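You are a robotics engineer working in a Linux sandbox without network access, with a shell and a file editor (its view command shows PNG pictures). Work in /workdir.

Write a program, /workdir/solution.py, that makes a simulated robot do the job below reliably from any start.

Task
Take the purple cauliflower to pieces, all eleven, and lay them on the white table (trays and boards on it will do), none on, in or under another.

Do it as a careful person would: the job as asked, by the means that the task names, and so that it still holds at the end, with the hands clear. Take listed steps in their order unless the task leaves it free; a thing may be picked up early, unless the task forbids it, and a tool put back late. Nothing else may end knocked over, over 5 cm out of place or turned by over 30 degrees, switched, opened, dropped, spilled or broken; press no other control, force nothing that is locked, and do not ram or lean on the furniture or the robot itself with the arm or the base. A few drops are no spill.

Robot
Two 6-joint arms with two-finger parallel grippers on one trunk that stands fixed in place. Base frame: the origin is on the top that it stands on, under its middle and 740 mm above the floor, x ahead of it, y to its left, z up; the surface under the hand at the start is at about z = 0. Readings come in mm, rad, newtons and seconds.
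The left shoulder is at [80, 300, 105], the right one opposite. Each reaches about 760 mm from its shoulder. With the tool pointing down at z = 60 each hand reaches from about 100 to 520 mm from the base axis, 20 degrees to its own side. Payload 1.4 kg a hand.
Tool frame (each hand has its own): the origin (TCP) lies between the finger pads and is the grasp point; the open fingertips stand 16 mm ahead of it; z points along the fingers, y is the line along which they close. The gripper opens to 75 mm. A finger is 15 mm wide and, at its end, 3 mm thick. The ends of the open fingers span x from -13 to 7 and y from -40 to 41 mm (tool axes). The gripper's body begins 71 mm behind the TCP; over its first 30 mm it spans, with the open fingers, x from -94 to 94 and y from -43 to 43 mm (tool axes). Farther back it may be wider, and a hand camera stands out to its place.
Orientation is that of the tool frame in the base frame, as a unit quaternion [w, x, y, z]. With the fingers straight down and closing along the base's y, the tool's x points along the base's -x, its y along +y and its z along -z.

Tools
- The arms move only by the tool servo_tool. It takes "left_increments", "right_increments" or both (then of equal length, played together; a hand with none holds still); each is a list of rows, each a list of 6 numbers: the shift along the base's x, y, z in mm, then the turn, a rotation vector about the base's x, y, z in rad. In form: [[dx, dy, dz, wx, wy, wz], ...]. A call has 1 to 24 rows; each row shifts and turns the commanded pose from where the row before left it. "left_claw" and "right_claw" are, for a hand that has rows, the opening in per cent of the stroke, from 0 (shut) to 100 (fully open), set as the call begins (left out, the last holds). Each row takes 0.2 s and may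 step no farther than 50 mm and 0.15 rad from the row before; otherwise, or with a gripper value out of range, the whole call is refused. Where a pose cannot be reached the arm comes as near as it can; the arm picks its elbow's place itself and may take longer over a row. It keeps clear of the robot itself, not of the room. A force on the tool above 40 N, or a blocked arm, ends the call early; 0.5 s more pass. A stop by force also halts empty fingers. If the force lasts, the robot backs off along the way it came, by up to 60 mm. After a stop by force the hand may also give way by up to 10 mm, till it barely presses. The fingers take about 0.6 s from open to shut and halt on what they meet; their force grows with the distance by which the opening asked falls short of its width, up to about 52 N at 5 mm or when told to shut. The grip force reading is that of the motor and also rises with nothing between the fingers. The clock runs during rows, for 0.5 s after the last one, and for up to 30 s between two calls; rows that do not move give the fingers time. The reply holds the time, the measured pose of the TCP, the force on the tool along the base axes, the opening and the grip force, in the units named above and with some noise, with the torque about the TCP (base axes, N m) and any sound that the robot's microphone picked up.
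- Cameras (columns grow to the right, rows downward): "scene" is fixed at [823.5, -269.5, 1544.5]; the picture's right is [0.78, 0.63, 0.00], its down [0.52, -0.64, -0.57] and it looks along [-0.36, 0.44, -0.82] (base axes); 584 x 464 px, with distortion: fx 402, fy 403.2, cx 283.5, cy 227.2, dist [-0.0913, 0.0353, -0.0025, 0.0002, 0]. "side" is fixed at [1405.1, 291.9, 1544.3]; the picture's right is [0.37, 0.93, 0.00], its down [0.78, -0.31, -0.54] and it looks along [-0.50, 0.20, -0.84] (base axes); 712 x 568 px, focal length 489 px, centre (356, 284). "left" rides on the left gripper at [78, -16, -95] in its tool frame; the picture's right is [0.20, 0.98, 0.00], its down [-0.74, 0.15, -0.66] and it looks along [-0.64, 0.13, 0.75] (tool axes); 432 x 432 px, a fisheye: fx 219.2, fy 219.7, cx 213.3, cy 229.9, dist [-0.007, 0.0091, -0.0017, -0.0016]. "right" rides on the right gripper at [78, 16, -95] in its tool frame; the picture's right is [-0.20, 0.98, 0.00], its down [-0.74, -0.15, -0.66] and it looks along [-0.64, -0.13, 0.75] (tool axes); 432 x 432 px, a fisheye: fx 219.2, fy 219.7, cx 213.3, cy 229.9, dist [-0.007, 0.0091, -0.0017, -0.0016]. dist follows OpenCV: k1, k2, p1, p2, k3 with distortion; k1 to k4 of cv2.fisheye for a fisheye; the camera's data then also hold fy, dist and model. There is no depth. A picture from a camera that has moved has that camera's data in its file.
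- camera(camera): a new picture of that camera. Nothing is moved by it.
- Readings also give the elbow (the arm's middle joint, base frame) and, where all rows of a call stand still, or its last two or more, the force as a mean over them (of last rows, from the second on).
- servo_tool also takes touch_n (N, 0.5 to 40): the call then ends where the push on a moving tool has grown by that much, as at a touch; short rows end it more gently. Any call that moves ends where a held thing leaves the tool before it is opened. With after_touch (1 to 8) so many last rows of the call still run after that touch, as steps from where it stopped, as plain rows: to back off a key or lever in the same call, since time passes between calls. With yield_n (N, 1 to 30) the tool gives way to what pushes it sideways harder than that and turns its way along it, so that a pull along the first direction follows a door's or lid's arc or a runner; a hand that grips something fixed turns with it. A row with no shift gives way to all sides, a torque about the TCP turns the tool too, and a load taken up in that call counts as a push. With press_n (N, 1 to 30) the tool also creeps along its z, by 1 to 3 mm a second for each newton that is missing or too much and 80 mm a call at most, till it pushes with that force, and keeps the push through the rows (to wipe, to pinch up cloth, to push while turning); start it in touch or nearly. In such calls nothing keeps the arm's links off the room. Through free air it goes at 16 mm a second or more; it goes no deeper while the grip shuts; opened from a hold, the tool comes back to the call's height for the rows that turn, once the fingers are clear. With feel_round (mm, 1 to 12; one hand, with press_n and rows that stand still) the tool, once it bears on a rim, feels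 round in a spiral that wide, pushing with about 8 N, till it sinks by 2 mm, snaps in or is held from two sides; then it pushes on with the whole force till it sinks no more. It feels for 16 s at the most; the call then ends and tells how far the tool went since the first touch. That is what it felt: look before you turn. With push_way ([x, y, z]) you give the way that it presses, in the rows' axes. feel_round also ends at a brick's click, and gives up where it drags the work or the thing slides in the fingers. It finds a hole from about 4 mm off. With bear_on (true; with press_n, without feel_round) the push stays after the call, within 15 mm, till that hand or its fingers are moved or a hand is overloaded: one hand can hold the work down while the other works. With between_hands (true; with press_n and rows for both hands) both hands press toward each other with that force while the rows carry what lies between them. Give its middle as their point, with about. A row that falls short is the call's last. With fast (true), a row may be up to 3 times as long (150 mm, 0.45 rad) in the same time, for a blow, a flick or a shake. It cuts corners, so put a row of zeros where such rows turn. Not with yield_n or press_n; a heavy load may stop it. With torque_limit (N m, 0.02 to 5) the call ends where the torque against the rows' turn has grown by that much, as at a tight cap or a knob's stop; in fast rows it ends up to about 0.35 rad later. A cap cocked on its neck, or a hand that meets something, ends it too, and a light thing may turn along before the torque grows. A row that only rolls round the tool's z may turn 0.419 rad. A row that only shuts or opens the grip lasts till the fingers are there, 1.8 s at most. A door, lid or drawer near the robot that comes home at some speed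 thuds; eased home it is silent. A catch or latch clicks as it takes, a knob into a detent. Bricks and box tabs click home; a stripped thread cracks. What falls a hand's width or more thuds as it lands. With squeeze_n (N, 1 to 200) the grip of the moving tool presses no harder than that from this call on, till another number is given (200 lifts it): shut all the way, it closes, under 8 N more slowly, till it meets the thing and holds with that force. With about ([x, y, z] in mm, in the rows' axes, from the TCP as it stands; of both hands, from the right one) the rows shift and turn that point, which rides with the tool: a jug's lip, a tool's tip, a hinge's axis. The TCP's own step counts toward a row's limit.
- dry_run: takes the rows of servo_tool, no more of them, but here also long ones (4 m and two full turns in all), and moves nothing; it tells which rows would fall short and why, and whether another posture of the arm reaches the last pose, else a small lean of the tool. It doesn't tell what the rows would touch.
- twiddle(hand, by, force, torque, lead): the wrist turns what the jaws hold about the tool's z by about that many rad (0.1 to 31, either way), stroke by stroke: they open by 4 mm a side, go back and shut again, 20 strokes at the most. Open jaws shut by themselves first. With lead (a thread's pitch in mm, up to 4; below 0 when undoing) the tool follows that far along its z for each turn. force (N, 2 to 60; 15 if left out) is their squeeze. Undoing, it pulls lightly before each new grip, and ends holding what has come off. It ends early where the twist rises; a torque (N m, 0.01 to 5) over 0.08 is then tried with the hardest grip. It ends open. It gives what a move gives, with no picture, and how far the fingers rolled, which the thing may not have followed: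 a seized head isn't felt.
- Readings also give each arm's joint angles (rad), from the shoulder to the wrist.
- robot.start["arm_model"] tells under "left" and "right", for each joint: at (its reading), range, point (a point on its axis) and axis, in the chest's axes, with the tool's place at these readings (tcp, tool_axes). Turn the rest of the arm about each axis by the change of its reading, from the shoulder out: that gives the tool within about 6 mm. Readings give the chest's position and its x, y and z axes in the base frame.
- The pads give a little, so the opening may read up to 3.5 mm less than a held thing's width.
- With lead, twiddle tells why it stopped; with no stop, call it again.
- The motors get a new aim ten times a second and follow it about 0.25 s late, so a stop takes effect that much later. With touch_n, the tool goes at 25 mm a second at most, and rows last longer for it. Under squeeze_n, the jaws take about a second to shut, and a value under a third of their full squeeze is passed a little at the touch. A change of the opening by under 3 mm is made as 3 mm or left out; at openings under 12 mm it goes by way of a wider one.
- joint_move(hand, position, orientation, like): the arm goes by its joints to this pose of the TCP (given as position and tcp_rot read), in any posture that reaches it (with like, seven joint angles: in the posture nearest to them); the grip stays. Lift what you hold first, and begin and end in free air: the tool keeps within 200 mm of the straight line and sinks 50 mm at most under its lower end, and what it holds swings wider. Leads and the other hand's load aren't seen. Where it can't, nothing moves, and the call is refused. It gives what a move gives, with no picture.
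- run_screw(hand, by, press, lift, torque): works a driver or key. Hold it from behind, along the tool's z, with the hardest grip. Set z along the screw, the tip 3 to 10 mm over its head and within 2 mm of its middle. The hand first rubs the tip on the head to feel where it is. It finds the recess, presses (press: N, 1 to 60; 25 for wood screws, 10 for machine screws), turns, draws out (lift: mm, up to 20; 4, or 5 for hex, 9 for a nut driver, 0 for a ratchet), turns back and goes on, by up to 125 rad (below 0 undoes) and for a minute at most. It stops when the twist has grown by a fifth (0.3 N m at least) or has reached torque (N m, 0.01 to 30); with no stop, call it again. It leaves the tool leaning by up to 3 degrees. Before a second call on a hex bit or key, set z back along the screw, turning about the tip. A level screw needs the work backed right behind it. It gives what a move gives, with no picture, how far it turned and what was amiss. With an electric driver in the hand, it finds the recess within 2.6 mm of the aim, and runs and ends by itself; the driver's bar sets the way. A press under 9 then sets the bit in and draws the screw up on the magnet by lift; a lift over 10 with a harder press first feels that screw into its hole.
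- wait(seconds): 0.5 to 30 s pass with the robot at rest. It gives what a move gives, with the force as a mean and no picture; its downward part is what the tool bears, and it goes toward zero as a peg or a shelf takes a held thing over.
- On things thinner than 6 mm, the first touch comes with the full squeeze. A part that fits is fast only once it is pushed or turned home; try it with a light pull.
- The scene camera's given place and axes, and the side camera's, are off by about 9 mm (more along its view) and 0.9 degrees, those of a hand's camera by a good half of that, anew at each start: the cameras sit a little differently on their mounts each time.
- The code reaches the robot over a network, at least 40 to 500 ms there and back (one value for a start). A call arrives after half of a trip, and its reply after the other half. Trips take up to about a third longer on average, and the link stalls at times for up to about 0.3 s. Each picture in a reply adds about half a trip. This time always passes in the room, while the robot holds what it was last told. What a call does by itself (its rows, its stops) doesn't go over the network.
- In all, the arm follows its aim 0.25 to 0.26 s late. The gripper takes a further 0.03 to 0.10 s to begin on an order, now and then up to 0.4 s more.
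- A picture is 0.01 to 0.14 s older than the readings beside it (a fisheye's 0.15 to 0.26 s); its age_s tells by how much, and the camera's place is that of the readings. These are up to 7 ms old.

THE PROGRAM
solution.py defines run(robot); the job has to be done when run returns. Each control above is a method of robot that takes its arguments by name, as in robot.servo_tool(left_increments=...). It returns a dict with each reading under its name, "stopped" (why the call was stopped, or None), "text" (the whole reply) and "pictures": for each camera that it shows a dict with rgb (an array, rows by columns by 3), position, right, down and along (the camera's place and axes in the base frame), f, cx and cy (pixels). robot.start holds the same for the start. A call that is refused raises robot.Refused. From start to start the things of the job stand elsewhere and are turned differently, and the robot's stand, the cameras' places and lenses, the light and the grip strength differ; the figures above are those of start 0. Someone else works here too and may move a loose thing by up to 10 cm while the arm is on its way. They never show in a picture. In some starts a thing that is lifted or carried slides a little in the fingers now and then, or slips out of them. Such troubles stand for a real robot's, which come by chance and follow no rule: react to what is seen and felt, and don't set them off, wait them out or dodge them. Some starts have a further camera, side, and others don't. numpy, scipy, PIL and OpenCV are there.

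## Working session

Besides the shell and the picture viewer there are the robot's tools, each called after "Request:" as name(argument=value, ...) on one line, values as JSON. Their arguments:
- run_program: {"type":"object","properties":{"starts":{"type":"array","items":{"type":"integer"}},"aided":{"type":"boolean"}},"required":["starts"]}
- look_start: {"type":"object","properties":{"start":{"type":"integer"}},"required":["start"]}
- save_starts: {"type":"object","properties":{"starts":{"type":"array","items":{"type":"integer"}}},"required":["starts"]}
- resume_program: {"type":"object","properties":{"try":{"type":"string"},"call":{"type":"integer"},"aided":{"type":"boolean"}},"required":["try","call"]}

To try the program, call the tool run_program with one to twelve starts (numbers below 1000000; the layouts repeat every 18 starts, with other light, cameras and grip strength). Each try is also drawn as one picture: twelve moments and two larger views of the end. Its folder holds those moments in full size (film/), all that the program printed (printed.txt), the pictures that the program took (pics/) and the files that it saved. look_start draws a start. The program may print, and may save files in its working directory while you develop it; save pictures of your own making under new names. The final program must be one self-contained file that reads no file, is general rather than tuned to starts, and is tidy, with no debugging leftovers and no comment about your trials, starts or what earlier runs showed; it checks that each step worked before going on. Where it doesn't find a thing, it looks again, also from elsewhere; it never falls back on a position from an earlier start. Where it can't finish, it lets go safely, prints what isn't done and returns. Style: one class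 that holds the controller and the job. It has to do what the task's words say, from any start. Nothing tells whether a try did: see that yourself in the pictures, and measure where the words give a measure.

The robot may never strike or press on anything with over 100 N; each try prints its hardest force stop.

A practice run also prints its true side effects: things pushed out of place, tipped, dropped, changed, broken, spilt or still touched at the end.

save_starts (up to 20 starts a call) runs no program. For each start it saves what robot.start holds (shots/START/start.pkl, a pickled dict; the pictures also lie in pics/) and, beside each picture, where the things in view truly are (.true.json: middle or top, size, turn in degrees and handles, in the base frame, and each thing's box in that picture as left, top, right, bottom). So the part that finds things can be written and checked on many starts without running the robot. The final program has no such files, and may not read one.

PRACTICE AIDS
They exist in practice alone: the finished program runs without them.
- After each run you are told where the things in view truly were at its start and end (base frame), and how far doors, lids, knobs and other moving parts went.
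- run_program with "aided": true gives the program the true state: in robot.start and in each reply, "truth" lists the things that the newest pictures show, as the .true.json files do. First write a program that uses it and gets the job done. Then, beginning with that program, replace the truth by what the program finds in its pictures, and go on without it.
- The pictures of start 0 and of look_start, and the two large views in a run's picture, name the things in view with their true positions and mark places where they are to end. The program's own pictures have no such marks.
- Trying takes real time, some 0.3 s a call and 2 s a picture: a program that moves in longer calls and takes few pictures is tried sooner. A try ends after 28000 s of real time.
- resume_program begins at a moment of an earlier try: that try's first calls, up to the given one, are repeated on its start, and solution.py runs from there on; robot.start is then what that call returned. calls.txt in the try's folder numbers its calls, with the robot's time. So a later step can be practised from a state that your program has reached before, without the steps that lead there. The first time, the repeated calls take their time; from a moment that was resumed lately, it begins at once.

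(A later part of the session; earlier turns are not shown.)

```bash
cd /workdir; cat src/job.py
```

```text
    # -- finding things on the table

    def patches(self, hand):
        """The place and the size of each purple thing that a hand sees lying on the table, the largest first."""
        view, camera = self.picture(hand)
        eye, found = camera[:3, 3], []
        loads = [apply(self.tool(each), self.load[each]) for each in HANDS if len(self.load[each])]
        for blob in blobs(view, 25):
            spot = at_height(view, camera, blob.mean(0), 30)
            carried = any(norm(np.cross(points - eye, unit(spot - eye)), axis=1).min() < 35 for points in loads)
            if not carried and 40 < spot[0] < 760 and abs(spot[1]) < 440 and norm(spot - eye) < 3 * (eye[2] - 30):
                found.append((spot, len(blob) * (norm(spot - eye) / view.focal[0]) ** 2))
        return sorted(found, key=lambda item: -item[1])

    def look_down(self, hand, target):
        """Takes an empty hand over a point of the table. Returns the patches that it sees."""
        self.travel(hand, self.eye_pose(hand, np.array([*target, 0.0]), 330), **{hand + '_claw': 100})
        return self.patches(hand)

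    def room_at(self, spots):
        """How far places on the table are from the nearest loose piece."""
        return cdist(np.atleast_2d(spots)[:, :2], self.laid + [[-999, 0]]).min(1)

    def room_by_head(self, spots):
        """How far places on the table are from the middle of the head, if that lies there."""
        middle = apply(self.head['left'], [20, -37, 0])[:2] if self.head and not self.carrier else [-999, 0]
        return norm(np.atleast_2d(spots)[:, :2] - middle, axis=1)

    def identify(self, hand, spot, side):
        """Looks closely at a purple thing. True if it is the head, whose pose is then noted."""
        self.travel(hand, self.eye_pose(hand, spot, 215, side))
        view, camera = self.picture(hand)
        near = [blob for blob in blobs(view, 150) if norm(at_height(view, camera, blob.mean(0), spot[2]) - spot) < 130]
        if not near:
            return False
        board = find_board(view, camera, spot) if 'D' in self.parts else None
        if board is not None:
            self.tray = board
            if (np.abs(apply(inv(board), at_height(view, camera, near[0].mean(0), 55))) - BOARD)[:2].max() > -30:
                board = None
        rests = [pose(BOARD * Z)] if board is not None else resting_poses(self.parts)
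        T, B, score = recognise(view, camera, near[0], self.parts, rests, board)
        if score < 0.5:
            return False
        self.head = dict.fromkeys(HANDS, camera @ T)
        if B is not None:
            self.board = dict.fromkeys(HANDS, camera @ B)
        self.calibrate(hand)
        return True

    def compare(self, hand):
        """Has the other hand look at the head that one hand has just seen."""
        other, earlier = OTHER[hand], self.sighting(hand)
        self.park(hand)
        spot = apply(self.head[other], [20, -30, 35])
        self.travel(other, self.eye_pose(other, spot, 215))
        if self.follow(other, (20, 0.12), count=True):
            self.calibrate(other, earlier)
        self.tray = self.board.get(other, self.tray)

    def search(self):
        """Looks over the table, from more and more places, until the head is recognised."""
        for target, side in (((300, 0), 0), ((450, 130), 0.7), ((450, -130), -0.7), ((230, 150), -0.7), ((230, -150), 0.7)):
            hand = HANDS[target[1] < 0]
            self.park(OTHER[hand])
            found = [spot for spot, size in self.look_down(hand, target) if size > 2600 or self.room_at(spot) > 60]
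            for spot in found[:2]:
                if norm(spot - self.arm[hand].points[0]) > 580:
                    self.park(hand)
                    hand = OTHER[hand]
                if self.identify(hand, spot, side):
                    return None if self.pairs else self.compare(hand)
        raise Trouble('the head is not to be found')

    # -- taking hold

    def awkward(self, hand, head, grip, play=0.0):
        """How hard it is for an arm to come to a grip on a head that lies on the table, and to rock the tool there."""
        T = head @ grip.pose
        poses = [back(T, 60), pose(45 * Z) @ T] + [T @ about(TIP, [tilt * grip.side, rock, 0])
                                                   for tilt in (0, -play) for rock in (-play, play)]
        angles, margin = posture(self.arm[hand], np.array(poses))
        points = apply(np.array(poses[:3]), hand_points(grip.gap, self.nominal[hand][:3, 3]))
        top = min(apply(head, SHAPE.bodies[name].points)[:, 2].min() for name in self.parts)
        fingers = np.arange(points.shape[1]) < len(finger_points(0))
        room = min(points[:, fingers, 2].min() - top + 14, points[:, ~fingers, 2].min() - top, elbow_room(points).min(),
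                   elbow_room(forward(self.arm[hand], angles)[1][:, 2:]).min() - 30)
        return grip.fault + (max(0, 0.2 - margin.min()) / 0.06) ** 2 + (max(0, 14 - room) / 2) ** 2

    def choose(self, head, grips, play=0.0):
        """The cost, the hand and the grip that suit a lying head best."""
        return min(((self.awkward(hand, head, grip, play) + self.random.uniform(0, 0.1 + 0.5 * self.failures[grip.name]), hand, grip)
                    for hand in HANDS for grip in grips), key=lambda choice: choice[0])

    def approach(self, hand, grip, short=10):
        """Brings open fingers to just short of a grip on the head, looking on the way."""
        expected, parts = self.head[hand] @ grip.pose, self.parts
        self.travel(hand, self.nearest(hand, back(expected, (70 if self.carrier else 50) + short)), **{hand + '_claw': grip.gap / 0.75})
        face = grip.name == CORE
        if not self.follow(hand, (14, 0.1), face, count=True):
            raise Trouble('the head is not where it was')
        surprise = np.array(apart(expected, self.head[hand] @ grip.pose))
        if self.parts != parts or (surprise > [55, 0.35]).any():
            raise Trouble('the head is not as it was')
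        self.calibrate(hand)
        for distance in (25 + short, short):
            self.settle(hand, self.head[hand] @ back(grip.pose, distance), 1.0, 2)
            self.follow(hand, (4, 0.04), face)
        self.settle(hand, self.head[hand] @ back(grip.pose, short), 0.7, 3)

    def brace(self, hands):
        """Notes how hands that have the head stand before they are loaded."""
        self.stance = {hand: SimpleNamespace(tool=self.tool(hand), head=self.head[hand], sag=self.sag(hand)) for hand in hands}

    def exert(self, worker, force, point, tools=None):
        """Has a hand exert a force at a point, both in the head's frame, and the other one, if it holds, bear it."""
        paths = {}
        for hand, stance in self.stance.items():
            poses = tools if tools and hand == worker else [stance.tool]
            push = stance.head[:3, :3] @ force * (1 if hand == worker else -1)
            aims = [self.loaded(hand, T, push, apply(inv(T) @ stance.head, point), stance.sag) for T in poses]
            paths[hand] = [between(self.aim[hand], aims[0], 0.5)] + aims
        return self.play(paths, 2)

    def work_in(self, hand, grip, force, rock=0.0, tilt=0.0):
        """Pushes the finger that stands in a seam deeper, rocking it in the seam's plane and tilted against the floret."""
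        stance, tip = self.stance[hand], TIP + grip.side * Y * (self.gap(hand) / 2 + 1.5)
        point = apply(inv(self.head[hand]) @ self.tool(hand), tip)
        axes = (stance.head @ grip.pose)[:3, :3] @ rot(tilt * grip.side * X)
        turns = [axes @ rot(rock * share * Y) for share in [0] + [1, 0, -1, 0] * 2 * (rock > 0)]
        way = grip.pose[:3, 2] if self.carrier else unit(grip.pose[:3, 2] * [0.4, 0.8, 1])
        self.exert(hand, force * way, point, [pose(apply(stance.head, point) - R @ tip, R) for R in turns])

    def touch(self, hand, grip):
        """Shuts a hand lightly on the head."""
        self.approach(hand, grip, 24 if grip.name == CORE else 10)
        self.brace([hand] + [self.carrier] * bool(self.carrier))
        self.line(hand, self.offset(hand, self.head[hand] @ grip.pose), 4)
        if grip.push and self.carrier:
            self.work_in(hand, grip, 5)
        elif grip.push:
            for _ in range(4):
                before = self.tool(hand)
                self.line(hand, back(self.aim[hand], -3.5), 4)
                if (inv(before) @ self.tool(hand))[2, 3] < 1.5:
                    break
        else:
            self.settle(hand, self.head[hand] @ grip.pose, 1.5, 2)
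        self.jaws(hand, 0, 8, squeeze_n=7)
        if self.gap(hand) < 12:
            raise Trouble('the fingers met nothing')

    def pry(self, hand, grip):
        """Wedges the finger that stands in a seam deeper and deeper, until a floret comes loose.

        Returns how far that has pushed the head along."""
        self.work_in(hand, grip, grip.push, rock=0.16)
        start, slid = inv(self.tool(hand)) @ self.head[hand], 0 * Z
        for force, tilt in ((12, 0.05), (12, 0.1), (13, 0.15), (14, 0.2), (16, 0.2), (18, 0.25), (20, 0.25))[:4 if self.carrier else 7]:
            if self.loose or self.gap(hand) < 12 or norm(slid) > 55:
                break
            if force > 14:
                self.work_in(hand, grip, 3, tilt=tilt)
                self.jaws(hand, self.gap(hand) + 8, 4)
            self.jaws(hand, 0, 5 if force > 14 else 1, squeeze_n=7)
            self.work_in(hand, grip, force, rock=0.18, tilt=tilt)
            slid = (apply(self.tool(hand) @ start, grip.tip) - apply(self.head[hand], grip.tip + 7 * Y)) * [1, 1, 0]
        self.exert(hand, 0 * Z, grip.tip, [self.head[hand] @ inv(self.stance[hand].head) @ self.tool(hand)])
        return slid

    def take(self, hand, grip):
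        """Shuts a hand firmly on a floret or on the core."""
        self.touch(hand, grip)
        if grip.name == 'B' and self.carrier:
            self.pry(hand, grip)
        elif grip.push:
            if grip.push > 5:
                self.work_in(hand, grip, grip.push, rock=0.14)
            self.jaws(hand, 0, 4, squeeze_n=17)
            self.work_in(hand, grip, 0)
        else:
            self.jaws(hand, 0, 4, squeeze_n=17)
        self.jaws(hand, 0, 6, squeeze_n=min(28, BRUISE - abs(grip.pose[2, 1]) * PULL / 2) if grip.name in FLORETS else 52)
        pulling = self.held == CORE and not self.loose
        if self.gap(hand) < (GRIPS[grip.name][-1] - self.failures[grip.name] if pulling else 12):
            raise Trouble('the grip is too shallow')

    def let_go(self, hand):
        """Opens a hand and draws it back, rocking it at first so that a finger in a seam drags nothing along."""
        self.jaws(hand, self.gap(hand) + 14, 4)
        self.load[hand] = np.empty((0, 3))
        self.play({hand: [back(self.aim[hand], 1.5 * i) @ about(TIP, 0.13 * np.sin(i * np.pi / 2) * Y) for i in range(1, 13)]})
        self.line(hand, back(self.aim[hand], 40), 12)

    def points_on(self, hand, name):
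        """Points on a part of the head, in a tool's frame."""
        return apply(inv(self.tool(hand)) @ self.head[hand], SHAPE.bodies[CORE if name == STEM else name].points)

    def raise_up(self, hand, name):
        """Lifts what a hand has taken of the lying head. True if the whole head came along, False if one floret did."""
        lying, board, parts, points = dict(self.head), self.board, self.parts, self.points_on(hand, name)
        self.carry(hand, name)
        self.line(hand, pose(45 * Z) @ self.aim[hand], 7)
        rise = self.head[hand][2, 3] - lying[hand][2, 3]
        if self.gap(hand) > 10:
            seen = self.follow(hand, (8, 0.1), guesses=[lying[hand]])
            came = apply(self.head[hand], root_of(name))[2] - apply(lying[hand], root_of(name))[2] > rise / 2
            if name == STEM or (came if seen else not self.loose):
                return True
        self.carry(None)
        self.head, self.board = lying, board
        if self.gap(hand) <= 10:
            raise Trouble('the fingers slid off')
        self.note_parts(parts.replace(name, ''))
        self.load[hand] = points
        return False

    # -- the first floret, which is pried off as the head lies

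    def turn_head(self):
        """Drags the head round to where an arm can pry at it better."""
        grips, choices = grips_on('D', self.parts, (0, -0.2, 0.2, -0.4, 0.4, -0.6, 0.6, -0.8, 0.8)), []
        middle = apply(self.head['left'], [20, -37, 0])
        centre = self.tray[:3, 3] if self.board else middle
        shift = (centre + np.clip([300, 0, 0] - centre, -28, 28) - middle) * [1, 1, 0]
        for angle in np.radians([*range(-120, 0, 20), *range(20, 121, 20)]):
            motions = [pose(share * shift) @ about(middle, share * angle * Z) for share in np.linspace(0, 1, 11)]
            after = min(self.choose(motions[-1] @ self.head['left'], grips[:6], 0.2)[0], 30)
            for hand, grip in itertools.product(HANDS, grips):
                during = max(self.awkward(hand, M @ self.head[hand], grip) for M in motions[::5]) - 0.7 * grip.fault
                choices.append((during + after + abs(angle), hand, grip, motions))
        _, hand, grip, motions = min(choices, key=lambda choice: choice[0])
        self.park(OTHER[hand])
        self.touch(hand, grip)
        self.work_in(hand, grip, 2)
        self.play({hand: [M @ self.aim[hand] for M in motions]}, 2)
        self.let_go(hand)
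        self.head = dict.fromkeys(HANDS, motions[-1] @ self.head[hand])
        if not self.follow(hand, (12, 0.15)):
            raise Trouble('the head is not where it should be')

    def pry_off(self):
        """Wedges a finger in beside the topmost floret until that comes loose, and lays it down."""
        cost, hand, grip = self.choose(self.head['left'], grips_on('D', self.parts)[:6], 0.2)
        if cost > 3 + 2 * self.failures['D']:
            self.failures['D'] += 1
            return self.turn_head()
        self.park(OTHER[hand])
        self.touch(hand, grip)
        self.head = dict.fromkeys(HANDS, pose(self.pry(hand, grip)) @ self.head[hand])
        self.jaws(hand, 0, 6, squeeze_n=12)
        if not self.raise_up(hand, 'D'):
            return self.lay(hand)
        self.loose = 0
        self.line(hand, pose(-45 * Z) @ self.aim[hand], 7, touch_n=8)
        self.carry(None)
        raise Trouble('the topmost floret is still fast')

    # -- the other florets, which one hand pulls off while the other holds the core

    def present(self, grips, pull=0):
        """Takes the head to where the free hand can best take one of some grips and pull there. Returns that grip."""
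        carrier, free = self.carrier, OTHER[self.carrier]
        self.head[free] = self.head[carrier]
        hold, faults = inv(self.head[carrier]) @ self.tool(carrier), []
        holding = apply(hold, hand_points(self.gap(carrier) + 8, self.nominal[carrier][:3, 3]))
        for grip in grips:
            coming = hand_points(grip.gap, self.nominal[free][:3, 3])
            room = min(cdist(apply(back(grip.pose, way), coming), holding).min() for way in (-grip.push, 15, 40))
            faults.append(grip.fault + (max(0, 16 - room) / 4) ** 2 + self.random.uniform(0, self.failures[grip.name]))
        T, pick, _ = stage([self.arm[carrier], self.arm[free]], hold, np.array([grip.pose for grip in grips]), np.array(faults),
                           root_of(grips[0].name), pull, Z if self.held == CORE else 25 * self.head[carrier][2, :3], self.random,
                           self.angles(carrier))
        goal = self.nearest(carrier, T @ hold)
        if self.clearance(carrier, posture(self.arm[carrier], goal)[0], self.others(carrier)) < 15:
            self.park(free)
        self.travel(carrier, goal)
        self.settle(carrier, goal, 3, 2)
        if self.held != CORE:
            swung = [self.tool(carrier) @ about(TIP, angle * Y) @ inv(self.tool(carrier)) for angle in (-0.5, -0.25, 0.25, 0.5)]
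            if not self.follow(carrier, (8, 0.15)):
                self.follow(carrier, (8, 0.15), guesses=[swing @ self.head[carrier] for swing in swung])
        self.head[free] = self.head[carrier]
        return grips[pick]

    def pick_up(self, name):
        """Lifts the head by the floret that is next, or else by its stem."""
        cost, hand, grip = self.choose(self.head['left'], grips_on(name, self.parts) + stem_grips(self.parts))
        if cost > 40:
            raise Trouble('the head is out of reach')
        self.park(OTHER[hand])
        self.take(hand, grip)
        if not self.raise_up(hand, grip.name):
            self.lay(hand)

    def holds_well(self, hand, leeway=1.0):
        """Whether a hand is seen and felt to have the core as it should."""
        seen = self.follow(hand, (5, 0.12), face=True)
        off = inv(self.hold.pose) @ inv(self.head[hand]) @ self.tool(hand)
        off = np.r_[self.gap(hand) - 36.8, apply(off, TIP) - TIP, rotvec(off)]
        return seen and (np.abs(off) < leeway * np.array([2.2, 4.5, 9, 4, 0.16, 0.18, 0.14])).all()

    def secure(self, hand):
        """Renews the hold on the core until it is sound; the other hand has the head meanwhile."""
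        for _ in range(2):
            if self.loose or self.gap(OTHER[hand]) < 12:
                break
            self.hold = core_grip(hand, self.parts)
            self.jaws(hand, 50, 4)
            for _ in range(2):
                self.follow(hand, (4, 0.08), face=True)
                self.settle(hand, self.head[hand] @ self.hold.pose, 1.5, 2)
            self.jaws(hand, 0, 7, squeeze_n=10)
            self.jaws(hand, 0, 5, squeeze_n=52)
            if self.holds_well(hand):
                break
        if not 30 < self.gap(hand) < 43:
            raise Trouble('the hold on the core is not sound')
        self.carry(hand, CORE)

    def hand_over(self):
        """Has the free hand take the core, and the other one let go."""
        giver, hand = self.carrier, OTHER[self.carrier]
        self.hold = core_grip(hand, self.parts)
        self.take(hand, self.present([self.hold]))
        if not self.holds_well(hand):
            self.secure(hand)
        if self.loose and self.held in FLORETS:
            name = self.held
            self.carry(hand, CORE)
            return self.pull_off(giver, name)
        self.carry(hand, CORE)
        self.let_go(giver)

    def pull(self, worker, name):
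        """Pulls the hands apart along the head's z, harder and harder. True if a floret has come away."""
        self.brace(HANDS)
        root, grip = root_of(name), inv(self.head[worker]) @ self.tool(worker)
        roots = {hand: apply(inv(stance.tool) @ stance.head, root) for hand, stance in self.stance.items()}
        out = unit((root - HEART) * [1, 1, 0])

        def parted():
            return norm(apply(inv(self.head[worker]) @ self.tool(worker) @ inv(grip), root) - root)

        def wiggle(force):
            turns = [self.stance[worker].head @ about(root, 0.15 * way) @ grip for way in (Z, -Z, X, -X, Y, -Y, 0 * Z)]
            return self.exert(worker, force * (Z + 0.3 * out), root, turns)

        loose = 0
        for force, aside in [(force, 0) for force in (8, 14, 17, 19, 21, 23, 25, PULL)] + [(PULL - 2, way) for way in (0.3, -0.3)]:
            for hand, stance in self.stance.items():
                given = pose(apply(self.tool(hand), roots[hand]) - apply(stance.head, root))
                stance.tool, stance.head = given @ stance.tool, given @ stance.head
            free = self.exert(worker, force * (Z + (aside + 0.3 * (name == 'E')) * out), root)
            for light in (10, 14) if self.loose > loose else ():
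                free = free and (parted() > 40 or wiggle(light))
            loose = self.loose
            if not free:
                self.play({worker: [self.aim[worker]]}, 3)
            if not free or parted() > 40 or min(map(self.gap, HANDS)) < 8:
                break
        if parted() > (40 if self.loose else 110):
            return True
        if free:
            self.exert(worker, 0 * Z, root)
        return False

    def pull_off(self, worker, name):
        """Pulls off the floret that a hand has taken, and lays it down."""
        holder = OTHER[worker]
        points, head = self.points_on(worker, name), inv(self.tool(worker)) @ self.head[worker]
        parted = self.pull(worker, name)
        if self.gap(worker) < 8:
            raise Trouble('the floret slipped out of the fingers')
        if self.gap(holder) < 15:
            self.head = dict.fromkeys(HANDS, self.tool(worker) @ head)
            self.carry(worker, name)
            if not self.loose or self.follow(worker, (8, 0.1)):
                raise Trouble('the core slipped out of the fingers')
            self.carry(None)
            self.head = {}
        elif not parted:
            raise Trouble('the floret does not come off')
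        self.note_parts(self.parts.replace(name, ''))
        self.load[worker] = points
        self.carry(self.carrier, self.held)
        self.doubt |= self.loose > 0 or self.parts == CORE
        self.lay(worker)

    def inspect(self):
        """Has the free hand look which florets the held head still has."""
        free = OTHER[self.carrier]
        self.holds_well(self.carrier)
        lookout = self.present(lookouts(self.nominal[free]))
        self.travel(free, self.nearest(free, self.head[free] @ lookout.pose), **{free + '_claw': 100})
        self.follow(free, (14, 0.1), count=True)
        self.doubt = False

    def pick_off(self, name):
        """Takes a floret off the head that is held by its core."""
        holder, worker = self.carrier, OTHER[self.carrier]
        sound = self.holds_well(holder, 1.8) and self.failures[name] % 3 < 2
        sound &= GRIPS[name][4] > 0 or self.hold.depth == core_grip(holder, self.parts).depth
        self.take(worker, self.present(grips_on(name, self.parts), PULL))
        if not sound and not self.loose:
            self.carry(worker, name)
            self.secure(holder)
        self.pull_off(worker, name)

    # -- laying down

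    def free_place(self, hand):
        """A pose of the tool in which what it holds rests on the table or the board, apart from all else."""
        arm, others, points = self.arm[hand], self.others(hand), self.load[hand]
        spots = self.random.uniform([150, -260], [590, 260], (2500, 2))
        edge = (np.abs(apply(inv(self.tray), np.c_[spots, np.zeros(len(spots))])) - BOARD)[:, :2].max(1)
        out = unit(np.c_[spots - arm.points[0][:2], np.zeros(len(spots))])
        lean = self.random.uniform(0.1, 0.6, (len(spots), 1))
        R = frame(np.sin(lean) * out - np.cos(lean) * Z, np.cross(out, Z) * self.random.choice([-1, 1], (len(spots), 1)))
        T = pose(np.c_[spots - (R @ points.mean(0))[:, :2], BOARD[2] * (edge < 0) - (points @ R[:, 2].T).min(0)], R)
        angles, margin = posture(arm, T)
        room = self.room_at(spots) - 25 * (np.ptp(points, axis=0).max() > 75)
        room = np.minimum(room, self.room_by_head(spots) - 70)
        cost = ((np.maximum(0, 110 - room) / 15) ** 2 + (np.maximum(0, 45 - np.abs(edge)) / 20) ** 2 + (edge < 0)
                + (np.maximum(0, 0.25 - np.minimum(margin, posture(arm, pose(70 * Z) @ T)[1])) / 0.05) ** 2
                + room.clip(0, 200) / 100 + norm(spots - [450, 1.2 * arm.points[0][1]], axis=1) / 200
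                + 0.2 * np.abs(angles - self.angles(hand))[:, 5] - lean[:, 0])
        for i in np.argsort(cost)[:400]:
            if min(self.clearance(hand, posture(arm, P)[0], others, floor=-99) for P in (T[i], pose(70 * Z) @ T[i])) > 25:
                return T[i]
        raise Trouble('no free place on the table')

    def lay(self, hand):
        """Lays what a hand holds on a free place."""
        for _ in range(3):
            place = self.free_place(hand)
            self.travel(hand, pose(70 * Z) @ place)
            strays = [spot[:2] for spot, _ in self.patches(hand) if self.room_at(spot) > 45 and self.room_by_head(spot) > 90]
            self.laid += strays
            if cdist(strays + [[-999, 0]], [apply(place, self.load[hand].mean(0))[:2]]).min() > 75:
                break
        self.settle(hand, pose(25 * Z) @ place, 3, 2)
        for _ in range(2):
            if self.tool(hand)[2, 3] > place[2, 3] + 6:
                self.line(hand, self.offset(hand, pose(-6 * Z) @ place), 5, touch_n=6)
        self.laid.append(apply(self.tool(hand), self.load[hand].mean(0))[:2])
        self.jaws(hand, self.gap(hand) + 30, 4)
        self.load[hand] = np.empty((0, 3))
        self.line(hand, pose(30 * Z) @ back(self.aim[hand], 45), 15)

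    # -- the job

    def recover(self):
        """After a step that failed, finds out what the hands still have and frees the empty ones."""
        self.doubt = True
        if self.carrier and self.gap(self.carrier) < 8:
            self.carry(None)
        for hand in HANDS:
            if hand != self.carrier and (self.gap(hand) < 8 or not len(self.load[hand])) and self.gap(hand) < 73:
                self.let_go(hand)
                self.park(hand)
        if not self.carrier:
            self.head = {}

    def unload(self):
        """Has the hand that carries the head, or what is left of it, take it for a piece to lay down."""
        hand, points = self.carrier, self.load[self.carrier]
        self.park(OTHER[hand])
        self.carry(None)
        self.head, self.load[hand] = {}, points

    def step(self, name):
        """Does what is next on the way to having a part lie loose on the table."""
        laden = [hand for hand in HANDS if hand != self.carrier and len(self.load[hand])]
        if laden:
            self.lay(laden[0])
        elif self.held == CORE and self.doubt:
            self.inspect()
        elif name == CORE:
            self.unload()
        elif not self.head:
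            self.search()
        elif self.held == CORE:
            self.pick_off(name)
        elif self.carrier:
            self.hand_over()
        elif name == 'D':
            self.pry_off()
        else:
            self.pick_up(name)

    @staticmethod
    def attempt(action, *arguments):
        """Does something. False if it ran into trouble."""
        try:
            action(*arguments)
            return True
        except Trouble as trouble:
            print('Trouble:', trouble)
            return False

    def work(self):
        """Takes the florets off one by one, then lays the core down. One that fails again and again ends the job."""
        while self.failures[CORE] < TRIES:
            name = next((name for name in GRIPS if name in self.parts), CORE)
            name = name if self.failures[name] < TRIES else CORE
            if name == CORE and not any(map(len, self.load.values())):
                break
            if not self.attempt(self.step, name):
                self.failures[name] += 1
                self.attempt(self.recover)
        for hand in HANDS:
            self.attempt(self.park, hand)
        if self.parts != CORE:
            print(f'Not done: {len(self.parts) - 1} florets are still on the core.')
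```

```bash
cd /workdir; cat src/ctl.py
```

```text
# ---------------------------------------------------------------- the controller and the job

TRIES = 8  # for each part


class Trouble(Exception):
    """A step did not work."""


class Cook:
    """Drives both arms and does the job."""

    def __init__(self, robot):
        self.robot = robot
        self.now = dict(robot.start)
        self.random = np.random.default_rng(0)
        chest = pose(self.now['chest position'], np.array(self.now['chest axes']).T)
        self.ideal = {hand: make_arm(self.now['arm_model'][hand], chest) for hand in HANDS}  # the arms as they are read
        self.arm = dict(self.ideal)  # and as they are thought to be
        self.pairs, self.levels = [], []
        self.told = {hand: self.reading(hand) for hand in HANDS}  # the commanded poses
        self.aim = dict(self.told)  # and where they truly lie
        self.nominal = {hand: inv(self.reading(hand)) @ make_view(self.now['pictures'][hand]).pose for hand in HANDS}
        self.mount = dict(self.nominal)
        self.mounts = {hand: [] for hand in HANDS}
        for hand in HANDS:
            self.check_mount(hand, make_view(self.now['pictures'][hand]))
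        self.parts = FLORETS + CORE
        self.head = {}  # the head's pose as each hand has seen it
        self.board = {}  # and that of the board's top
        self.tray = pose([0, 9999, 0])  # the board's top, as last seen
        self.laid = []  # places of loose pieces on the table
        self.carrier = None  # the hand that carries the head
        self.held = None  # and the part by which it does so
        self.stance = {}
        self.failures = dict.fromkeys(self.parts + STEM, 0)
        self.load = {hand: np.empty((0, 3)) for hand in HANDS}  # points on what a hand carries, in its frame
        self.hold = None  # the grip in which the core was last taken
        self.doubt = False  # whether the head may have other florets than is thought
        self.loose = 0  # how many florets were heard to come loose and are not yet taken away

    # -- readings

    def reading(self, hand):
        w, x, y, z = self.now[hand + '_tcp_rot']
        return pose(self.now[hand + '_position'], Rotation.from_quat([x, y, z, w]).as_matrix())

    def correction(self, hand, angles):
        """The motion that takes the tool from where it is read to where it is thought to be."""
        return forward(self.arm[hand], angles)[0] @ inv(forward(self.ideal[hand], angles)[0])

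    def tool(self, hand):
        return self.correction(hand, self.angles(hand)) @ self.reading(hand)

    def angles(self, hand):
        return np.array(self.now[hand + '_joint angles'])[JOINTS]

    def gap(self, hand):
        return self.now[hand + '_finger_gap']

    def force(self, hand):
        return np.array(self.now.get(hand + '_mean force', self.now[hand + '_contact_force']))

    def call(self, control, **arguments):
        try:
            reply = getattr(self.robot, control)(**arguments)
        except self.robot.Refused as refusal:
            raise Trouble(f'a call was refused: {refusal}') from refusal
        before = self.tool(self.carrier or HANDS[0])
        if control == 'servo_tool':
            self.now = {key: value for key, value in self.now.items() if 'mean' not in key}
        self.now.update(reply)
        if self.carrier:
            old = self.head[self.carrier]
            new = self.tool(self.carrier) @ inv(before) @ old
            self.head = {hand: shifted(new, old, T) for hand, T in self.head.items()}
        self.loose = max(0, self.loose + reply['text'].count('pop') - reply['text'].count('snap'))
        self.doubt |= 'thud' in reply['text']
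        return reply

    # -- moving

    def as_read(self, hand, path):
        """The poses that an arm has to be told for its tool to go along a path."""
        angles, told = self.angles(hand), []
        for T in path:
            found = inverse(self.arm[hand], T, angles, -0.5)
            angles = angles if found is None else found
            told.append(inv(self.correction(hand, angles)) @ T)
        return told

    def play(self, paths, rest=0, **options):
        """Takes hands through lists of poses, together. False if the move was stopped."""
        length = max(map(len, paths.values())) + rest
        told = {hand: [self.told[hand]] + self.as_read(hand, path + path[-1:] * (length - len(path)))
                for hand, path in paths.items()}
        rows = {hand: [] for hand in paths}
        for i in range(length):
            count = int(max(max(np.array(apart(*path[i:i + 2])) / [48, 0.145]) for path in told.values())) + 1
            for hand, path in told.items():
                A, B = path[i:i + 2]
                row = np.r_[B[:3, 3] - A[:3, 3], rotvec(B[:3, :3] @ A[:3, :3].T)] / count
                rows[hand] += [(row * (np.abs(row).max() > 0.002)).tolist()] * count
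        for first in range(0, max(map(len, rows.values())), 24):
            chunk = {hand + '_increments': rows[hand][first:first + 24] for hand in paths}
            if self.call('servo_tool', **chunk, **options)['stopped']:
                for hand in paths:
                    self.told[hand], self.aim[hand] = self.reading(hand), self.tool(hand)
                return False
        for hand in paths:
            self.told[hand], self.aim[hand] = told[hand][-1], paths[hand][-1]
        return True

    def line(self, hand, goal, step=20, rest=1, **options):
        distance, angle = apart(self.aim[hand], goal)
        count = int(max(distance / step, angle / 0.12)) + 1
        return self.play({hand: [between(self.aim[hand], goal, (i + 1) / count) for i in range(count)]}, rest, **options)

    def offset(self, hand, goal):
        """The aim that would bring the tool from where it is to a goal, the sag staying as it is."""
        return shifted(self.aim[hand], self.tool(hand), goal)

    def settle(self, hand, goal, within_mm=1.0, tries=4, **options):
        for _ in range(tries):
            distance, angle = apart(self.tool(hand), goal)
            if distance < within_mm and angle < 0.02:
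                break
            self.line(hand, between(self.aim[hand], self.offset(hand, goal), 0.9), 8, **options)

    def sag(self, hand):
        """How far each joint is from its aim."""
        aim, now = (inverse(self.arm[hand], T, self.angles(hand), 0) for T in (self.aim[hand], self.tool(hand)))
        return np.zeros(6) if aim is None or now is None else aim - now

    def loaded(self, hand, goal, force, point, sag):
        """The aim at which the tool, held back at a goal, pushes with a force at one of its points."""
        angles = inverse(self.arm[hand], goal, self.angles(hand), -0.3)
        if angles is None:
            raise Trouble('a pose is out of reach')
        T, points, axes = forward(self.arm[hand], angles)
        return forward(self.arm[hand], angles + sag + np.cross(axes, apply(T, point) - points) @ force / STIFFNESS)[0]

    def jaws(self, hand, gap, rows=4, **options):
        return self.play({hand: [self.aim[hand]] * rows}, **{hand + '_claw': float(np.clip(gap / 0.75, 0, 100))}, **options)

    def body(self, hand, angles, gap=75):
        """Points on a hand, and the middle line of its arm."""
        T, joints, _ = forward(self.arm[hand], angles)
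        links = np.vstack([np.linspace(a, b, 6) for a, b in zip(joints[1:], joints[2:])])
        return apply(T, np.vstack([hand_points(gap, self.nominal[hand][:3, 3]), self.load[hand]])), links

    def clearance(self, hand, angles, others, gap=75, floor=None):
        """The least room between an arm in a posture and the table, the robot itself and the head."""
        points, links = self.body(hand, angles, gap)
        shoulder = self.arm[hand].points[0]
        if floor is None:
            floor = 55 if self.head else 110
        room = [points[:, 2].min() - floor, links[6:, 2].min() - 58, norm((links[-7] - shoulder)[:2]) - 90,
                elbow_room(points), elbow_room(links) - 35,
                norm(points - np.c_[np.tile(shoulder[:2], (len(points), 1)), points[:, 2].clip(0, 130)], axis=1).min() - 75,
                cdist(points, links[:8]).min() - 50, cdist(points, others[0]).min() - 35, cdist(links, others[1]).min() - 100,
                cdist(points, others[1]).min() - 60, cdist(links, others[0]).min() - 60]
        if self.head and self.carrier != hand:
            local = apply(inv(self.head[hand]), points)
            near = local[norm(local - HEART, axis=1) < 130]
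            room += [distance_to(SHAPE.bodies[name], near).min(initial=99) - 10 for name in self.parts]
        return min(room)

    def others(self, hand):
        other = OTHER[hand]
        return self.body(other, self.angles(other), self.gap(other))

    def solve(self, hand, goal):
        """Joint angles for a pose of the tool; None if it is out of reach."""
        arm = self.arm[hand]
        for seed in (self.angles(hand), arm.home, arm.home + 1.6 * np.eye(6)[5], arm.home - 1.6 * np.eye(6)[5]):
            angles = inverse(arm, goal, seed)
            if angles is not None:
                return angles
        return None

    def nearest(self, hand, goal):
        """A pose of the tool within reach that is near to a given one."""
        arm = self.arm[hand]
        if self.solve(hand, goal) is None and posture(arm, goal)[1] > -0.4:
            return forward(arm, posture(arm, goal)[0].clip(arm.limits[0] + 0.06, arm.limits[1] - 0.06))[0]
        return goal

    def travel(self, hand, goal, **options):
        """Takes a hand to a pose through free air, by its joints."""
        arm, others = self.arm[hand], self.others(hand)
        first = inverse(arm, self.aim[hand], self.angles(hand))
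        first, last = self.angles(hand) if first is None else first, self.solve(hand, goal)
        if last is None:
            raise Trouble('a pose is out of reach')

        def steps(way, size):
            return np.vstack([np.linspace(a, b, int(np.abs(b - a).max() / size) + 2)[1:] for a, b in zip(way, way[1:])])

        def room(angles):
            return self.clearance(hand, angles, others)

        def limited(angles):
            return np.clip(angles, arm.limits[0] + 0.03, arm.limits[1] - 0.03)

        def escape(angles):
            way = [angles]
            while len(way) < 9 and room(way[-1]) < 20:
                way.append(max(limited(way[-1] + 0.06 * unit(self.random.normal(size=(24, 6)))), key=room))
            return way

        for wanted in (15, 8, 0, -8):
            leaving, coming = escape(first), escape(last)[::-1]
            least = min(wanted, room(leaving[-1]) - 2, room(coming[0]) - 2)
            for attempt in range(200):
                vias = np.linspace(leaving[-1], coming[0], 3 + attempt % 2)[1:-1]
                vias += self.random.normal(0, min(0.1 + attempt / 100, 0.7), vias.shape) * (attempt > 0)
                way = steps([leaving[-1], *limited(vias), coming[0]], 0.075)
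                if all(room(angles) > least for angles in self.random.permutation(way)):
                    way = [*leaving[1:], *way, *coming[1:]][:-1]
                    if not self.play({hand: [forward(arm, angles)[0] for angles in way] + [goal]}, 2, **options):
                        raise Trouble('the arm was stopped on its way')
                    if (np.array(apart(self.tool(hand), goal)) > [60, 0.35]).any():
                        self.told[hand], self.aim[hand] = self.reading(hand), self.tool(hand)
                        raise Trouble('the arm did not arrive')
                    return
        raise Trouble('no free way')

    def park(self, hand):
        """Takes a hand up to its own side."""
        base = self.arm[hand].points[0]
        goal = pose([base[0] + 330, 1.05 * base[1], 250], frame([0.7, 0, -0.7], Y))
        if apart(self.aim[hand], goal)[0] > 1:
            self.travel(hand, goal, **{hand + '_claw': 100})

    def carry(self, hand, part=None):
        """Notes which hand now has the head, if any, and by which part."""
        if self.carrier:
            self.load[self.carrier] = np.empty((0, 3))
        self.carrier, self.held, self.board = hand, part, {}
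        if hand:
            points = np.vstack([SHAPE.bodies[name].points for name in self.parts])
            self.load[hand] = apply(inv(self.tool(hand)) @ self.head[hand], convex(points).points)

    def note_parts(self, parts):
        """Notes which parts the head still has."""
        self.loose = max(0, self.loose + min(0, len(parts) - len(self.parts)))
        self.parts = parts

    # -- seeing

    def check_mount(self, hand, view):
        """Notes how a hand's camera sits on it, going by the open fingers in its picture."""
        if self.gap(hand) > 70 and len(self.mounts[hand]) < 5:
            mount = true_mount(view, self.nominal[hand], self.gap(hand))
            if mount is not None:
                self.mounts[hand].append(mount)
                self.mount[hand] = min(self.mounts[hand][::-1], key=lambda a: sum(apart(a, b)[0] for b in self.mounts[hand]))

    def picture(self, hand):
        """A new picture from a hand, and the pose of its camera."""
        picture = self.call('camera', camera=hand)['pictures'][hand]
        view = make_view(picture, np.split(apply(inv(self.mount[hand]), finger_points(self.gap(hand))), 2))
        self.check_mount(hand, view)
        return view, self.correction(hand, self.angles(hand)) @ view.pose @ inv(self.nominal[hand]) @ self.mount[hand]

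    def sighting(self, hand):
        """Where the head is from a hand, and how that arm stands."""
        angles = self.angles(hand)
        return SimpleNamespace(hand=hand, angles=angles, head=inv(forward(self.arm[hand], angles)[0]) @ self.head[hand])

    def calibrate(self, hand, earlier=None):
        """Refines the arms' models by the head as a hand has just seen it, and as it was seen or is held by the other."""
        if self.carrier or earlier:
            self.pairs.append((self.sighting(hand), earlier or self.sighting(self.carrier)))
        if self.board:
            self.levels.append(self.sighting(hand))
        for each, errors in joint_errors(self.ideal, self.pairs, self.levels).items():
            before, angles = self.tool(each), inverse(self.arm[each], self.aim[each], self.angles(each), -0.5)
            self.arm[each] = SimpleNamespace(**{**vars(self.ideal[each]), 'home': self.ideal[each].home - errors})
            self.aim[each] = self.correction(each, self.angles(each) if angles is None else angles) @ self.told[each]
            for poses in (self.head, self.board):
                if each in poses:
                    poses[each] = self.tool(each) @ inv(before) @ poses[each]
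        self.share(hand)

    def share(self, hand):
        """Has both hands go by what one has seen of a head that lies on the table."""
        if not self.carrier:
            self.head = dict.fromkeys(HANDS, self.head[hand])
            self.board = dict.fromkeys(self.board, self.board.get(hand))

    def eye_pose(self, hand, target, distance, side=0.0):
        """A free pose from which a hand's camera looks down at a point."""
        others, choices = self.others(hand), []
        toward = unit((target - self.arm[hand].points[0]) * [1, 1, 0])
        for farther, swing, lean in itertools.product((0, 35, 70, 105), (0, 0.5, -0.5, 1, -1), (0.44, 0.18, 0.7, 0.95)):
            ahead = rot((side + swing) * Z) @ toward
            along = np.sin(lean) * ahead - np.cos(lean) * Z
            goal = pose(target - (distance + farther) * along, frame(along, ahead) @ rot(-0.3 * X)) @ inv(self.nominal[hand])
            angles = inverse(self.arm[hand], goal, self.arm[hand].home)
            if angles is not None:
                choices.append((self.clearance(hand, angles, others), goal))
                if choices[-1][0] > 15:
                    return goal
        if not choices or max(room for room, _ in choices) < 5:
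            raise Trouble('no place to look from')
        return max(choices, key=lambda choice: choice[0])[1]

    def follow(self, hand, slack, face=False, count=False, guesses=()):
        """Looks at the head where it is expected and notes where it is, and on request which florets it has.

        It goes by the cut face if told to or if that is what shows, else by the dome. False if it is not seen there."""
        view, camera = self.picture(hand)
        head, board, parts = self.head[hand], self.board.get(hand), self.parts
        starts = [inv(camera) @ H for H in (head, *guesses)]
        if face or unit(apply(inv(head), camera[:3, 3]) - [15, 0, 30])[1] > 0.55:
            T, score = max((track_face(view, T, parts, slack) for T in starts), key=lambda fit: fit[1])
            B = None
        else:
            if board is not None:
                P = inv(head) @ board
                board = inv(camera) @ head @ pose(P[:3, 3] * [1, 1, 0], rot(np.arctan2(P[1, 0], P[0, 0]) * Z))
            if count:
                moved = [] if self.carrier else [aligned(view, starts[0], parts)]
                T, B, score, parts = recount(view, starts + moved, board, parts, self.loose, slack)
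                if parts == CORE and self.held == CORE:
                    self.note_parts(parts)
                    return True
            else:
                T, B, score = max((track(view, T, board, parts, slack) for T in starts), key=lambda fit: fit[2])
        if score > 0.42:
            self.head[hand] = camera @ T
            self.note_parts(parts)
            if B is not None:
                self.board[hand] = camera @ B
            self.share(hand)
        return score > 0.42
```

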